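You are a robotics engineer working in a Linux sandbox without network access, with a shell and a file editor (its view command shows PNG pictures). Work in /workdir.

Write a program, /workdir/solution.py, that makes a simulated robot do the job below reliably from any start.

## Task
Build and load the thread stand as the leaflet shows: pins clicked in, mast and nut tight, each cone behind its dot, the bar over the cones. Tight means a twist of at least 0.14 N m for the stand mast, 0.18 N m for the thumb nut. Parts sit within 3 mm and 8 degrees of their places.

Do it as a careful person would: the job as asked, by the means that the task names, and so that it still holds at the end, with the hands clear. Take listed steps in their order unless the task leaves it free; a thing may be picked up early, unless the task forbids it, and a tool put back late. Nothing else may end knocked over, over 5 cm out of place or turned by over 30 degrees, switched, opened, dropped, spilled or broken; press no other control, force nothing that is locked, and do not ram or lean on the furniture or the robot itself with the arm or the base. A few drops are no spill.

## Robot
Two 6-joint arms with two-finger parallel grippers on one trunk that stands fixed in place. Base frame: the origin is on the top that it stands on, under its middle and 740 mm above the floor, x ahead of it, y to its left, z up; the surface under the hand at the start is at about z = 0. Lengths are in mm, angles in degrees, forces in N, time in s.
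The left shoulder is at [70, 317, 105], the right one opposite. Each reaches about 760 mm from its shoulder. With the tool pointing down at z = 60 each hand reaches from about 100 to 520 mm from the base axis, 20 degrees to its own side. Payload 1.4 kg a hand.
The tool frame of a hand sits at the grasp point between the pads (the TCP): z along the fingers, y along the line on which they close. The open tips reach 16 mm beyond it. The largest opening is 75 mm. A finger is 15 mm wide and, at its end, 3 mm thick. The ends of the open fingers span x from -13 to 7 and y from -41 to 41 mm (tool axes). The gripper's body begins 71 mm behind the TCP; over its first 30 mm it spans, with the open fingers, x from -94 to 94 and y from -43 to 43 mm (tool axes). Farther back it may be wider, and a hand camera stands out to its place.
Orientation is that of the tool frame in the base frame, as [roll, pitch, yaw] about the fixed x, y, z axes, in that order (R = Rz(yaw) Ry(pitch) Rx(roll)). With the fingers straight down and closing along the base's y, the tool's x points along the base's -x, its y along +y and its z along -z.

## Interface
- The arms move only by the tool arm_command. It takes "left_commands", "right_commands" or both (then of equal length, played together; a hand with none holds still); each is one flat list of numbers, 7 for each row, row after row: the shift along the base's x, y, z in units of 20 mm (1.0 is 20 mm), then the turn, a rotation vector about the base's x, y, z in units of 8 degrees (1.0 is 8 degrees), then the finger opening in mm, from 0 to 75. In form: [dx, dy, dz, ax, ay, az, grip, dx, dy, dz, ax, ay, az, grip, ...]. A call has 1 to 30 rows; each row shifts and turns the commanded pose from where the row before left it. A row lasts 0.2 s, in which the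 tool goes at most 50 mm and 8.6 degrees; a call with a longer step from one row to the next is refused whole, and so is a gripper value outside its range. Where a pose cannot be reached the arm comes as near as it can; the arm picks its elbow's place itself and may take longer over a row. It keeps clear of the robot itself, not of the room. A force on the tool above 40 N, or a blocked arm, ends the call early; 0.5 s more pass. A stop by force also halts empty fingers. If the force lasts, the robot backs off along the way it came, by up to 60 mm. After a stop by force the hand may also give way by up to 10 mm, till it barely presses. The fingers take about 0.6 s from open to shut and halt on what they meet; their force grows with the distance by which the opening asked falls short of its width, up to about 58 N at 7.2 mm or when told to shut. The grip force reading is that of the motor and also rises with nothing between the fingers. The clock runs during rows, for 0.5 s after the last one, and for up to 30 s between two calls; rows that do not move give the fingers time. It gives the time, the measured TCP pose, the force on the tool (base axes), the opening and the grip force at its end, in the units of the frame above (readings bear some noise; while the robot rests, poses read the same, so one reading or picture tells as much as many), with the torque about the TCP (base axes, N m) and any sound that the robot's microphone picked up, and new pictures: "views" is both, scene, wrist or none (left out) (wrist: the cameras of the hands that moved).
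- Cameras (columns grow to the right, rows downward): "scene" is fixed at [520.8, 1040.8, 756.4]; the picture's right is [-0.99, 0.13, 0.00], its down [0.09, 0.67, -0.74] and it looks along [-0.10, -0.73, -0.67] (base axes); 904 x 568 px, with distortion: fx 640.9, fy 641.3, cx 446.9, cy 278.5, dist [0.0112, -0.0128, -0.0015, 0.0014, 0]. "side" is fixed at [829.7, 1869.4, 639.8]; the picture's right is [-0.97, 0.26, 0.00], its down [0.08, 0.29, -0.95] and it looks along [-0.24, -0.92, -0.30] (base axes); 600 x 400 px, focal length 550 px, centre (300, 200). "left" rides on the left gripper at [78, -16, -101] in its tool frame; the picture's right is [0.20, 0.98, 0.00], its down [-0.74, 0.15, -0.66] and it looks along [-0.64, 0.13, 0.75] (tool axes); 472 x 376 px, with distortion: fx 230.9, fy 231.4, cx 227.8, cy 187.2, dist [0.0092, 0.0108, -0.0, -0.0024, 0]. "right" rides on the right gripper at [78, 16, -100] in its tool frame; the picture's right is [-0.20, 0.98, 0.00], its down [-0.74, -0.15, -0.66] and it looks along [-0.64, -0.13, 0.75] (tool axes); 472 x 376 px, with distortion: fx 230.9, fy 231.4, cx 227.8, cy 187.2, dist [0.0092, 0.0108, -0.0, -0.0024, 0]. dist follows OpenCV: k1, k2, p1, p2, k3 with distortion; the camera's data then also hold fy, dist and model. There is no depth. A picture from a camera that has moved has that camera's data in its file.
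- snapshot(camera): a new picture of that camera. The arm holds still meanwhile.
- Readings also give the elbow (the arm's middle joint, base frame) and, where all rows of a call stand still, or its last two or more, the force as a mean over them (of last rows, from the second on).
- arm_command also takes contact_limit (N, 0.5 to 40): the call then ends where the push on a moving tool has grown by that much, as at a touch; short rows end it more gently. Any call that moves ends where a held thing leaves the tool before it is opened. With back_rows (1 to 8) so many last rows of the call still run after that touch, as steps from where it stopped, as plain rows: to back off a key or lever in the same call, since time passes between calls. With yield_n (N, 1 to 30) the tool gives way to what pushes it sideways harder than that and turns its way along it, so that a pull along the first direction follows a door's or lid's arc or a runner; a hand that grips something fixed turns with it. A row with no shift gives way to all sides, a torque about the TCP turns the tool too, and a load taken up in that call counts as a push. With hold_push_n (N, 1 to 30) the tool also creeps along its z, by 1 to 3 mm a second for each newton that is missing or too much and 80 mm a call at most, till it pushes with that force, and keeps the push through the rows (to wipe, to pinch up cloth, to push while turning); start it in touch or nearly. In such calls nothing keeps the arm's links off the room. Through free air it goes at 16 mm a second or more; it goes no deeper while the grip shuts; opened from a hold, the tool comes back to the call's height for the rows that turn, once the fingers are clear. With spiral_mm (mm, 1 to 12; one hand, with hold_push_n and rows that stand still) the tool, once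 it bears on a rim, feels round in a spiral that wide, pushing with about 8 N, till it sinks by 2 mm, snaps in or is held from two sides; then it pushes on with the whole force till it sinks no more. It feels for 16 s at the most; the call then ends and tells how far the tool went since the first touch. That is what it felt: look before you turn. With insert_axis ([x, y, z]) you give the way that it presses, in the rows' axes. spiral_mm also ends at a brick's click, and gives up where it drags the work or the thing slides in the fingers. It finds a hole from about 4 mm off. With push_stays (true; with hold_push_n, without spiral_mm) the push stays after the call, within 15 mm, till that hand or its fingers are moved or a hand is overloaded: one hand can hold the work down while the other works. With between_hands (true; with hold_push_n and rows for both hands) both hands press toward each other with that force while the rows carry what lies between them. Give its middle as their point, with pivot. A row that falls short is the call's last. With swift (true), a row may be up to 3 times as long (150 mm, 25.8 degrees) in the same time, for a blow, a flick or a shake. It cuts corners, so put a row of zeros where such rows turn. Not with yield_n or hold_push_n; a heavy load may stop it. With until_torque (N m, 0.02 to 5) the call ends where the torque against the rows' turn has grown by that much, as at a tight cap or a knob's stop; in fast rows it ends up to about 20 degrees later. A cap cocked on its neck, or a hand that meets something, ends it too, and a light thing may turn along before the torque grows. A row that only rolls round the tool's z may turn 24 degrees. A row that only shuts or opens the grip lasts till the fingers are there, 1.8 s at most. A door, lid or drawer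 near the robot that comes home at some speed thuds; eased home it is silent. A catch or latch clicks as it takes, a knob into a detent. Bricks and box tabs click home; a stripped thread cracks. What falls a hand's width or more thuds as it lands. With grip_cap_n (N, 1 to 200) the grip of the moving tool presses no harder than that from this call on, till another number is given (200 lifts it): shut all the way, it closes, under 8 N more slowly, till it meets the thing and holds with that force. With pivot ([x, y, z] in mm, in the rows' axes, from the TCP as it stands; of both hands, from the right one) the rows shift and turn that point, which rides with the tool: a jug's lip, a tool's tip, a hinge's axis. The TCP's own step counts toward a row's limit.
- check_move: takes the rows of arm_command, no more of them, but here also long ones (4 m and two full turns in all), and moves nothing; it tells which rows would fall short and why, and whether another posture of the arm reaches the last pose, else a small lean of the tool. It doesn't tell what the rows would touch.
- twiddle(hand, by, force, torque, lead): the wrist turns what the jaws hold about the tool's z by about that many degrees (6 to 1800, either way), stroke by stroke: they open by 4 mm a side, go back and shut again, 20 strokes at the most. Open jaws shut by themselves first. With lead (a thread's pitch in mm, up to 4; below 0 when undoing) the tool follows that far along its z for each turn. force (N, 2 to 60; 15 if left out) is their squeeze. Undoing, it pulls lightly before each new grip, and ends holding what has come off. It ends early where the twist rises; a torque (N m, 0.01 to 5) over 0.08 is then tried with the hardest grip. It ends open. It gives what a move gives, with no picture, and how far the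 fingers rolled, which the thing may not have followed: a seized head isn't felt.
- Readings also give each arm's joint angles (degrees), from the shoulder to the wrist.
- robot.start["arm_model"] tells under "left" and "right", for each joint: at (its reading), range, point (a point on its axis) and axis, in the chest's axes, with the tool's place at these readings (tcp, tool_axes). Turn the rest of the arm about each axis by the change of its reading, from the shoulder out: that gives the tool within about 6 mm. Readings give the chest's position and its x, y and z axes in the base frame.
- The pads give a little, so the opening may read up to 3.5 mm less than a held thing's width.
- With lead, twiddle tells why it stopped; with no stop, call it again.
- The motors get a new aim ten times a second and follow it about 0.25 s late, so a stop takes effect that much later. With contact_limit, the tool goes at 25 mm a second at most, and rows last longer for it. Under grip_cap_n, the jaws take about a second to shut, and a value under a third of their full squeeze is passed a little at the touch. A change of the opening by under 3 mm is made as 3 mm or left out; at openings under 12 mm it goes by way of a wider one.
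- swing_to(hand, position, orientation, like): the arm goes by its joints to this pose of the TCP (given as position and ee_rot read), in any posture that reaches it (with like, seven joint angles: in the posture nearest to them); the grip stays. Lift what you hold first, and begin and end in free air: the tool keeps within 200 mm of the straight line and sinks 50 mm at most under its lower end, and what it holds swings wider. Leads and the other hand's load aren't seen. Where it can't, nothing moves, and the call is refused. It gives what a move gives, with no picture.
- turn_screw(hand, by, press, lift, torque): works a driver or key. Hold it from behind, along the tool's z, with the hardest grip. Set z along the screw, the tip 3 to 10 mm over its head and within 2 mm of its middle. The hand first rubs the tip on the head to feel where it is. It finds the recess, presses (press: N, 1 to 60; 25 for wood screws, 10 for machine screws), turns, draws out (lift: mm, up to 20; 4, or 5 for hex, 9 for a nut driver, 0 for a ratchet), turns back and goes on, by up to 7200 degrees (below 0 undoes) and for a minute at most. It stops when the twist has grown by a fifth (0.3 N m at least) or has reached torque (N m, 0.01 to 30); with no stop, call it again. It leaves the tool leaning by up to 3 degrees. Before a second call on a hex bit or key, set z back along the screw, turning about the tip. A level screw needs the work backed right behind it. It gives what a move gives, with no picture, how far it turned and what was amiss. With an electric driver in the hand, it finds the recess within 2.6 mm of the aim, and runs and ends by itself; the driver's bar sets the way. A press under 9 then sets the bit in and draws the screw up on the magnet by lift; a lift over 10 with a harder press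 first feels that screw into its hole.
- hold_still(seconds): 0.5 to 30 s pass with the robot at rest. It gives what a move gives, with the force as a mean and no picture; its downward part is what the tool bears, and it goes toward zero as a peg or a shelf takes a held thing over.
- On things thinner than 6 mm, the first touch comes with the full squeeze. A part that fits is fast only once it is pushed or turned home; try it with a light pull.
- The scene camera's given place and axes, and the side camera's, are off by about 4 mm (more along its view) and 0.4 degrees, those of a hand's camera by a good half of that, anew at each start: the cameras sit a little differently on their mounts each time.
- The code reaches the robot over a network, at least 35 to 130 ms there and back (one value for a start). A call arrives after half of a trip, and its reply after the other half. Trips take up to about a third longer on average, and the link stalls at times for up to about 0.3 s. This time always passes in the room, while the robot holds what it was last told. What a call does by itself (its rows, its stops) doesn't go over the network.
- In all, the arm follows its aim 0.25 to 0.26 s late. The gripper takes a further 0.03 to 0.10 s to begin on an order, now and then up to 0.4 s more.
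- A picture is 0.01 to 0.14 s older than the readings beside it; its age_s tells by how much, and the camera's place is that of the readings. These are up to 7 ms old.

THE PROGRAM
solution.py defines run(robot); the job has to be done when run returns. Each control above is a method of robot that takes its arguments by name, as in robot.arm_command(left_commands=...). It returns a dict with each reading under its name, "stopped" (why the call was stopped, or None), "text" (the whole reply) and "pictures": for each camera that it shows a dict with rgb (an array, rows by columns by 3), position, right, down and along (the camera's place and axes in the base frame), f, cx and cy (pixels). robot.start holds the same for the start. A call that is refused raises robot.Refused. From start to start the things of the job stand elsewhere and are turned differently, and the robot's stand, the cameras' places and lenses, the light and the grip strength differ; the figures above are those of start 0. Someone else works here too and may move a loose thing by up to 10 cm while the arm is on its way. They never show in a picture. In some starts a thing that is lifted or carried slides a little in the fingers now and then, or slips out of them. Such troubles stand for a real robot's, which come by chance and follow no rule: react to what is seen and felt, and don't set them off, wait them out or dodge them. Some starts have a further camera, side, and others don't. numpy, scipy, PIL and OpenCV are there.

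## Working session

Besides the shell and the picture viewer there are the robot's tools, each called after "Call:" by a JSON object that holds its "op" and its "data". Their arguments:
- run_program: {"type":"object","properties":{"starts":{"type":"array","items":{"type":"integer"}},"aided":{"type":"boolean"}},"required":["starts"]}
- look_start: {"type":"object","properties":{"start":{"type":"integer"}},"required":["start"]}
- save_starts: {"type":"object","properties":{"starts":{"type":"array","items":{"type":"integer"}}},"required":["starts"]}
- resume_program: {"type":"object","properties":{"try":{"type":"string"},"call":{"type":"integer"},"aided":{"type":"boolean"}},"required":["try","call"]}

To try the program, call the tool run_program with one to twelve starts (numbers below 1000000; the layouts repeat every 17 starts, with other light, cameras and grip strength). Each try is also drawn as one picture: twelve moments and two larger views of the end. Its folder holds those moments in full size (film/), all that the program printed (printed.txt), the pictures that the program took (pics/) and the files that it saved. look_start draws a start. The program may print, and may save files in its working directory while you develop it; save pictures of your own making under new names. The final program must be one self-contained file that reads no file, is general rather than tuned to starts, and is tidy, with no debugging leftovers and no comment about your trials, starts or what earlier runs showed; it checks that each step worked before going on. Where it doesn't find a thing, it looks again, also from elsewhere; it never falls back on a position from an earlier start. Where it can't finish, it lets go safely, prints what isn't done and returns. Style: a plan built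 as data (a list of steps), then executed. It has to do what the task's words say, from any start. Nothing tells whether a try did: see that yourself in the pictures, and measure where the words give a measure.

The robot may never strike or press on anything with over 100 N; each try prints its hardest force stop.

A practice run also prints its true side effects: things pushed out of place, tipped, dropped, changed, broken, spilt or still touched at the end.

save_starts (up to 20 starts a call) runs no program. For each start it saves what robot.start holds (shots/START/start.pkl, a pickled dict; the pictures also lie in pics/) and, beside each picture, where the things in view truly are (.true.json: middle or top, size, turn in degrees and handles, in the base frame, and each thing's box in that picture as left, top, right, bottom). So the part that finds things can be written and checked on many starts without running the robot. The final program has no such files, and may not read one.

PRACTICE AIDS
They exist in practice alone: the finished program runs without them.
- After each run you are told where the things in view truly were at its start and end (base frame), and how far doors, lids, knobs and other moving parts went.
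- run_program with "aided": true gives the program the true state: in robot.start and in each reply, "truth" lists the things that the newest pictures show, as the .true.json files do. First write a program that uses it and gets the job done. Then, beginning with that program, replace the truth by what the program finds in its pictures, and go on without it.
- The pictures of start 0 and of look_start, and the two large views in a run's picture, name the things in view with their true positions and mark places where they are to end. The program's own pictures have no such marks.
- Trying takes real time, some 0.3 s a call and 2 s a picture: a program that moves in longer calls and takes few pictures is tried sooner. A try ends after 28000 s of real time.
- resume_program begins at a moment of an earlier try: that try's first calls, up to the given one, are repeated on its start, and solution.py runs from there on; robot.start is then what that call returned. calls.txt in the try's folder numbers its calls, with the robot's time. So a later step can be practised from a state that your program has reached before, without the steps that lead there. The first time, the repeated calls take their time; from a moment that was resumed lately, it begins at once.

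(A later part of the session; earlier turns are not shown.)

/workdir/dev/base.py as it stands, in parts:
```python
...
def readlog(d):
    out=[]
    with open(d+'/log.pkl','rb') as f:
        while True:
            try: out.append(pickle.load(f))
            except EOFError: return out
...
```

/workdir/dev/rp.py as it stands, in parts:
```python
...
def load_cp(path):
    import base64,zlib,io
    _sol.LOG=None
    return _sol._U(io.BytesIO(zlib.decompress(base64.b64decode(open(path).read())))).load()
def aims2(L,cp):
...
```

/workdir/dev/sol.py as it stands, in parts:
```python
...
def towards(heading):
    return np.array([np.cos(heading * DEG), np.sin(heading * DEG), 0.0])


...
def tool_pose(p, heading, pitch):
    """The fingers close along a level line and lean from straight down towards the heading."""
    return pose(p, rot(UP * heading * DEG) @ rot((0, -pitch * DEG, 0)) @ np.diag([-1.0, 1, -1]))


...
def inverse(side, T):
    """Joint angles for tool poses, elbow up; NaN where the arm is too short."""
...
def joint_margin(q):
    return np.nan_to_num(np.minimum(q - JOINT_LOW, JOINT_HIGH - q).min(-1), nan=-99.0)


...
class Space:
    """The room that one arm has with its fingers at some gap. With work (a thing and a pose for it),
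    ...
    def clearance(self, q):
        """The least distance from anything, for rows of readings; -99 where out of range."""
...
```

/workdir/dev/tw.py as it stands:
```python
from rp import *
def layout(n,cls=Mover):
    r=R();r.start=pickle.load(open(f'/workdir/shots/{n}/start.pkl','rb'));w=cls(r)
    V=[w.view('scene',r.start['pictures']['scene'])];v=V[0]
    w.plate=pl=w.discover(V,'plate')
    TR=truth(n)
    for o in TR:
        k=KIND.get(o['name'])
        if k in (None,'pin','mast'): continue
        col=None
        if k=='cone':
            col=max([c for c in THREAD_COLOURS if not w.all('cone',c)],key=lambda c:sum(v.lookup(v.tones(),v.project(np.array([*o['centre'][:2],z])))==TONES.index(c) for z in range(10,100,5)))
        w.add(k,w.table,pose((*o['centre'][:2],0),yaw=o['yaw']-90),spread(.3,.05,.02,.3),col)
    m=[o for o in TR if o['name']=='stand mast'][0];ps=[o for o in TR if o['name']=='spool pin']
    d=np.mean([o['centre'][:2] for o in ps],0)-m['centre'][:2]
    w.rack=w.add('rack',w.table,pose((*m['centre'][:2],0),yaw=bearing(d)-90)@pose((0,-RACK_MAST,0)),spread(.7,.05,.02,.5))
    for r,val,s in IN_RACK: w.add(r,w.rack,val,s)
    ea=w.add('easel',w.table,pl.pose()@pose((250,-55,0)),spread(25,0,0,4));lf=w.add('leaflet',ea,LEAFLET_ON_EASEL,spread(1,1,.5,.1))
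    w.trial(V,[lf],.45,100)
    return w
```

```bash
cd /workdir && grep -v -e look -e settle runs/014_start1/notes.txt | cut -d' ' -f1,3- | cut -c1-230
```

```text
#203 turn -1.50 d [-0.04 0.07 0.03 0.11 0.53 1.97] Tz 0.39 hand 0.47 plate [423.96 -101.13] 0.02
#205 turn -3.00 d [-0.07 0.11 -0.04 0.22 0.65 2.25] Tz 0.45 hand -0.73 plate [424.01 -101.16] 0.06
#207 turn -4.50 d [-0.04 0.21 -0.19 0.32 0.71 2.38] Tz 0.48 hand -2.13 plate [424.05 -101.14] 0.07
#209 turn -6.00 d [-0.07 0.05 0.06 0.08 0.83 2.60] Tz 0.50 hand -3.32 plate [424.12 -101.11] 0.11
#211 turn -7.50 d [0.08 -0.02 0.18 0.06 1.06 2.84] Tz 0.58 hand -4.72 plate [424.16 -101.11] 0.12
#213 turn -9.00 d [0.06 -0.08 0.26 0.02 1.17 3.19] Tz 0.53 hand -5.83 plate [424.16 -101.08] 0.10
#215 turn -10.50 d [0.04 0.09 -0.03 0.30 0.98 3.20] Tz 0.64 hand -7.34 plate [424.17 -101.05] 0.11
#217 turn -12.00 d [0.03 -0.35 0.71 -0.32 1.03 3.02] Tz 0.56 hand -8.94 plate [424.21 -101.05] 0.11
#219 turn -15.00 d [0.13 0.37 -0.43 0.60 1.12 3.15] Tz 0.54 hand -12.06 plate [424.16 -101.09] 0.13
#221 turn -18.00 d [0.11 0.39 -0.47 0.59 0.85 2.75] Tz 0.44 hand -15.48 plate [424.21 -101.05] 0.12
#223 turn -21.00 d [-0.10 0.14 -0.07 0.15 0.66 2.28] Tz 0.40 hand -18.69 plate [424.23 -101.07] 0.12
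#225 turn -24.00 d [-0.07 -0.17 0.42 -0.21 0.61 2.43] Tz 0.51 hand -21.50 plate [424.19 -101.01] 0.14
#227 turn -27.00 d [-0.08 0.02 0.08 0.19 0.51 2.86] Tz 0.56 hand -24.12 plate [424.18 -101.02] 0.13
#229 turn -30.00 d [0.01 -0.15 0.34 0.11 0.61 3.12] Tz 0.56 hand -26.93 plate [424.18 -100.97] 0.12
#230   REPLY arm_command None ["right hand out of reach, approached as far as the arm can: row 1 (row 1: the arm can't take that pose from this posture; short by 0.0 mm and 4.0 degrees)"]
```

```bash
cd /workdir && cat > tmp/t23.py <<'E'
import sys;sys.path.insert(0,'dev')
from rp import *
L=readlog('runs/014_start1')
for i,s,aim,q,tau in list(aims2(L,'runs/013_start1/cp201.txt'))[-4:]: print(L[i][3],aim,q)
print(L[-1][2]['text'])
E
python3 tmp/t23.py; grep -rh -i -E "out of reach" runs/*/notes.txt | cut -c1-250 | head
```

```text
224 [ 31.26  29.69  57.9   78.17 109.91  50.23] [ 30.78  30.39  56.53  78.39 109.03  46.9 ]
226 [ 31.5   30.55  56.47  79.85 110.7   53.45] [ 30.91  31.06  55.45  79.68 109.92  49.7 ]
228 [ 31.5   31.47  54.94  81.63 111.43  56.69] [ 30.93  32.15  53.66  81.54 110.55  52.67]
230 [ 31.5   31.47  54.94  81.63 111.43  56.69] [ 30.88  32.24  53.48  81.69 110.47  52.46]
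t: 375.5
left_position: [259.4, -14.1, 231.2]
left_ee_rot: [-177.1, 35.9, 144.0]
left_force: [0.3, -0.4, 1.3]
left_mean force: [0.78, -0.01, 1.45]
left_torque: [0.02, 0.05, -0.06]
left_finger_gap: 74.9
left_gripper_force: 0.0
left_joint angles: [60.3, 2.7, 0.0, 81.7, 61.2, 101.2, 19.9]
left_elbow: [76.0, 272.0, 369.1]
right_position: [439.8, -102.6, 164.4]
right_ee_rot: [-177.8, 23.8, 156.6]
right_force: [-0.1, 0.0, -0.7]
right_mean force: [0.09, -0.12, -0.15]
right_torque: [0.01, 0.02, -0.03]
right_finger_gap: 40.0
right_gripper_force: 0.1
right_joint angles: [30.9, 32.2, 0.0, 53.5, 81.7, 110.5, 52.4]
right_elbow: [198.1, -217.1, 328.2]
right hand out of reach, approached as far as the arm can: row 1 (row 1: the arm can't take that pose from this posture; short by 0.0 mm and 4.0 degrees)
right joints allow a turn about the tool's z of: [60.0, -180.0]
chest position: [0.0, -0.0, 105.0]
chest axes: [[1.0, 0.0, 0.0], [0.0, 1.0, 0.0], [0.0, 0.0, 1.0]]
#230 t376   REPLY arm_command None ["right hand out of reach, approached as far as the arm can: row 1 (row 1: the arm can't take that pose from this posture; short by 0.0 mm and 4.0 degrees)"]
```

```bash
cd /workdir && python3 - <<'E'
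import sys;sys.path.insert(0,'dev')
from rp import *
for n in (107,155,201):
    w,x=load_cp(f'runs/013_start1/cp{n}.txt');a=w.arms['right'];print(a.sag,a.lag,a.joints.value[:6])
print(Space(w,a,40).clearance(np.array([31.5,31.47,54.94,81.63,111.43,56.69])))
E
python3 - <<'E'
from PIL import Image
import glob
f=sorted(glob.glob('/workdir/runs/014_start1/film/*'));print(f)
E
```

```text
[ 0.1  -0.64  0.98 -0.71 -0.01  0.17] [0.27 0.66 0.49 0.57 0.37 0.3 ] [-0.1   0.43 -0.07 -0.67  0.17  2.76]
[ 0.22 -0.82  0.94 -0.55 -0.12  0.24] [0.25 0.64 0.5  0.59 0.38 0.29] [-0.13  0.45 -0.11 -0.66  0.11  2.69]
[ 0.45 -1.17  1.41 -0.53 -0.1   0.61] [0.22 0.64 0.47 0.52 0.38 0.28] [-0.14  0.46 -0.12 -0.66  0.11  2.68]
[7.72]
['/workdir/runs/014_start1/film/00_121s.png', '/workdir/runs/014_start1/film/01_140s.png', '/workdir/runs/014_start1/film/02_151s.png', '/workdir/runs/014_start1/film/03_172s.png', '/workdir/runs/014_start1/film/04_191s.png', '/workdir/runs/014_start1/film/05_217s.png', '/workdir/runs/014_start1/film/06_229s.png', '/workdir/runs/014_start1/film/07_258s.png', '/workdir/runs/014_start1/film/08_291s.png', '/workdir/runs/014_start1/film/09_330s.png', '/workdir/runs/014_start1/film/10_348s.png', '/workdir/runs/014_start1/film/11_376s.png']
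```

View /workdir/runs/014_start1/film.png

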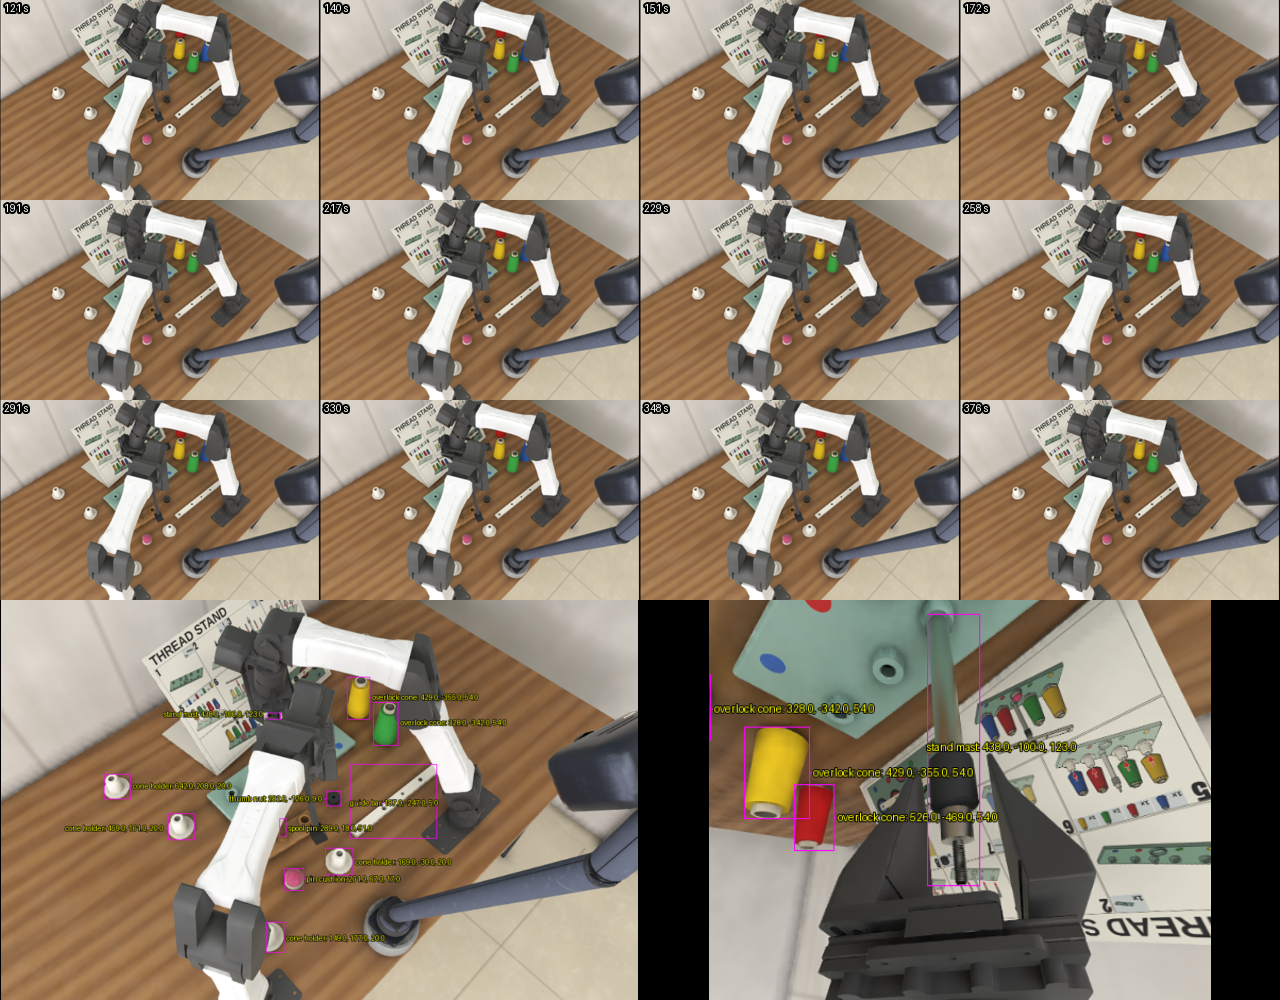

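```bash
cd /workdir && cat > tmp/t24.py <<'E'
import sys;sys.path.insert(0,'dev')
from rp import *
for side,y0 in (('right',0),('right',-100),('right',-200),('left',-100)):
  for off in (0,-60):
   for z in (215,243):
    print(side,y0,'off',off,'z',z,' headings -90..90')
    for lean in (20,30,40):
        H=range(-90,91,15)
        q=inverse(side,np.array([tool_pose(np.array((438,y0,z))+off*towards(h),h,lean) for h in H]))
        print('   ',lean,' '.join('%4.0f'%m for m in joint_margin(q)))
E
python3 tmp/t24.py; cat tmp/t20.py
```

```text
right 0 off 0 z 215  headings -90..90
    20  -99  -99  -99  -99  -99  -99  -99  -99  -99  -99  -99  -99  -99
    30  -99  -99  -99  -99  -99  -99  -99  -99    8    8    1  -99  -99
    40  -99  -99  -99  -99  -99  -99   18   28   33   33   29   19   -0
right 0 off 0 z 243  headings -90..90
    20  -99  -99  -99  -99  -99  -99  -99  -99  -99  -99  -99  -99  -99
    30  -99  -99  -99  -99  -99  -99  -99  -99  -99  -99  -99  -99  -99
    40  -99  -99  -99  -99  -99  -99    4   19   24   25   20    7  -99
right 0 off -60 z 215  headings -90..90
    20  -99  -99  -99  -99  -99  -99  -99   -6   -0    0   -5  -99  -99
    30  -99  -99  -99  -99  -99  -99    5   15   20   20   16    7  -99
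    40  -99  -99  -99  -99  -99   -0   20   31   37   37   32   22    3
right 0 off -60 z 243  headings -90..90
    20  -99  -99  -99  -99  -99  -99  -99  -99  -99  -99  -99  -99  -99
    30  -99  -99  -99  -99  -99  -99  -99    6   11   12    7   -8  -99
    40  -99  -99  -99  -99  -99  -99   12   24   30   30   25   14  -99
right -100 off 0 z 215  headings -90..90
    20  -99  -99  -99  -99  -99  -99   -6   -2   -1   -3   -8  -99  -99
    30  -99  -99  -99  -99   -5    7   15   19   20   18   13    4  -10
    40  -99  -99  -99  -17    6   21   31   36   38   35   29   18    1
right -100 off 0 z 243  headings -90..90
    20  -99  -99  -99  -99  -99  -99  -99  -99  -99  -99  -99  -99  -99
    30  -99  -99  -99  -99  -99   -5    5   10   11    9    3  -10  -99
    40  -99  -99  -99  -99   -4   13   24   29   30   28   21    9  -12
right -100 off -60 z 215  headings -90..90
    20  -99  -99  -99  -99  -14   -3    4    8    9    7    3   -5  -18
    30  -99  -99  -99  -99   -5    8   17   23   24   21   15    5  -10
    40  -99  -99  -99  -99    1   18   30   37   38   35   27   14   -5
right -100 off -60 z 243  headings -90..90
    20  -99  -99  -99  -99  -99  -15   -5   -1    0   -2   -7  -20  -99
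    30  -99  -99  -99  -99  -19   -0   10   15   17   14    7   -4  -99
    40  -99  -99  -99  -99   -8   11   23   30   32   29   20    6  -16
right -200 off 0 z 215  headings -90..90
    20  -99  -28  -17   -8   -2    3    6    7    6    3   -2   -9  -17
    30  -99  -31  -12    0   10   17   22   23   22   17   10    0  -13
    40  -99  -35  -10    8   22   31   37   38   37   31   21    8  -10
right -200 off 0 z 243  headings -90..90
    20  -99  -99  -99  -99  -15   -8   -5   -4   -5   -8  -15  -99  -99
    30  -99  -99  -99  -10    2    9   14   15   14    9    1  -10  -99
    40  -99  -99  -22   -0   14   24   30   32   30   24   14   -1  -22
right -200 off -60 z 215  headings -90..90
    20  -99  -99  -18   -8    0    6   10   11   10    6    0   -8  -19
    30  -99  -99  -18   -3    9   17   22   24   22   17    8   -3  -19
    40  -99  -99  -19    1   17   28   35   37   35   28   16    0  -20
right -200 off -60 z 243  headings -90..90
    20  -99  -99  -99  -18   -8   -2    2    4    2   -2   -9  -19  -99
    30  -99  -99  -99  -12    1   10   16   17   15   10    1  -13  -99
    40  -99  -99  -99   -7    9   22   29   31   28   21    9   -8  -99
left -100 off 0 z 215  headings -90..90
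    20  -99  -99  -99  -99  -99  -99  -99  -99  -99  -99  -99  -99  -99
    30  -99  -99  -99  -99  -99  -99  -99  -99  -99  -99  -99  -99  -99
    40  -99  -99  -99  -99  -99  -99  -99  -99  -99  -99  -99  -99  -99
left -100 off 0 z 243  headings -90..90
    20  -99  -99  -99  -99  -99  -99  -99  -99  -99  -99  -99  -99  -99
    30  -99  -99  -99  -99  -99  -99  -99  -99  -99  -99  -99  -99  -99
    40  -99  -99  -99  -99  -99  -99  -99  -99  -99  -99  -99  -99  -99
left -100 off -60 z 215  headings -90..90
    20  -99  -99  -99  -99  -99  -99  -99  -99  -99  -99  -99  -99  -99
    30  -99  -99  -99  -99  -99  -99  -99  -99  -99  -99  -99  -99  -99
    40  -99   20   30   33   29   16  -99  -99  -99  -99  -99  -99  -99
left -100 off -60 z 243  headings -90..90
    20  -99  -99  -99  -99  -99  -99  -99  -99  -99  -99  -99  -99  -99
    30  -99  -99  -99  -99  -99  -99  -99  -99  -99  -99  -99  -99  -99
    40  -99  -99   20   24   19  -99  -99  -99  -99  -99  -99  -99  -99
import sys;sys.path.insert(0,'/workdir/dev')
from tw import *
for n in map(int,sys.argv[1:]):
    w=layout(n);P=w.plate.pose();t0=time.time();out=f'{n} y{P[1,3]:.0f}'
    steps=[('mast',None,(ROW_X,0,BOSS_TOP),20,35)]+[('pin',None,(ROW_X,y,16),25,0) for y in STATIONS]+[('holder',None,(ROW_X,y,BOSS_TOP),78,0) for y in STATIONS]+[('cone',c,(ROW_X,y,BOSS_TOP+4),74,0) for y,c in zip(STATIONS,THREAD_COLOURS)]+[('bar',None,(ROW_X,0,195),28,0),('nut',None,(ROW_X,0,205),18,35),('cushion',None,(RING_X,0,16),15,0)]
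    done=set()
    for k,c,p,rise,sweep in steps:
        C=[(best_carry(w,t,(t.pose(),30,0),(P@pose(p),rise,sweep)),t) for t in w.all(k,c) if t not in done]
        if not C: out+=f' no-{k}';continue
        (m,a,b),t=max(C,key=lambda x:x[0][0])
        if m>-5: out+=f' {k[:3]}:{a.arm.side[0]}{a.lean:.0f}/{m:.0f}'
        else:
            f=lambda T,r,s:max(x.merit for arm in w.arms.values() for x in reaches(w,arm,t,T,r,sweep=s).values())
            out+=f' {k[:3].upper()}[{m:.0f} {f(t.pose(),30,0):.0f} {f(P@pose(p),rise,sweep):.0f}]'
        done.add(t);t.put(w.plate,pose(p),spread())
    print(out,'%.0fs'%(time.time()-t0),flush=True)
```

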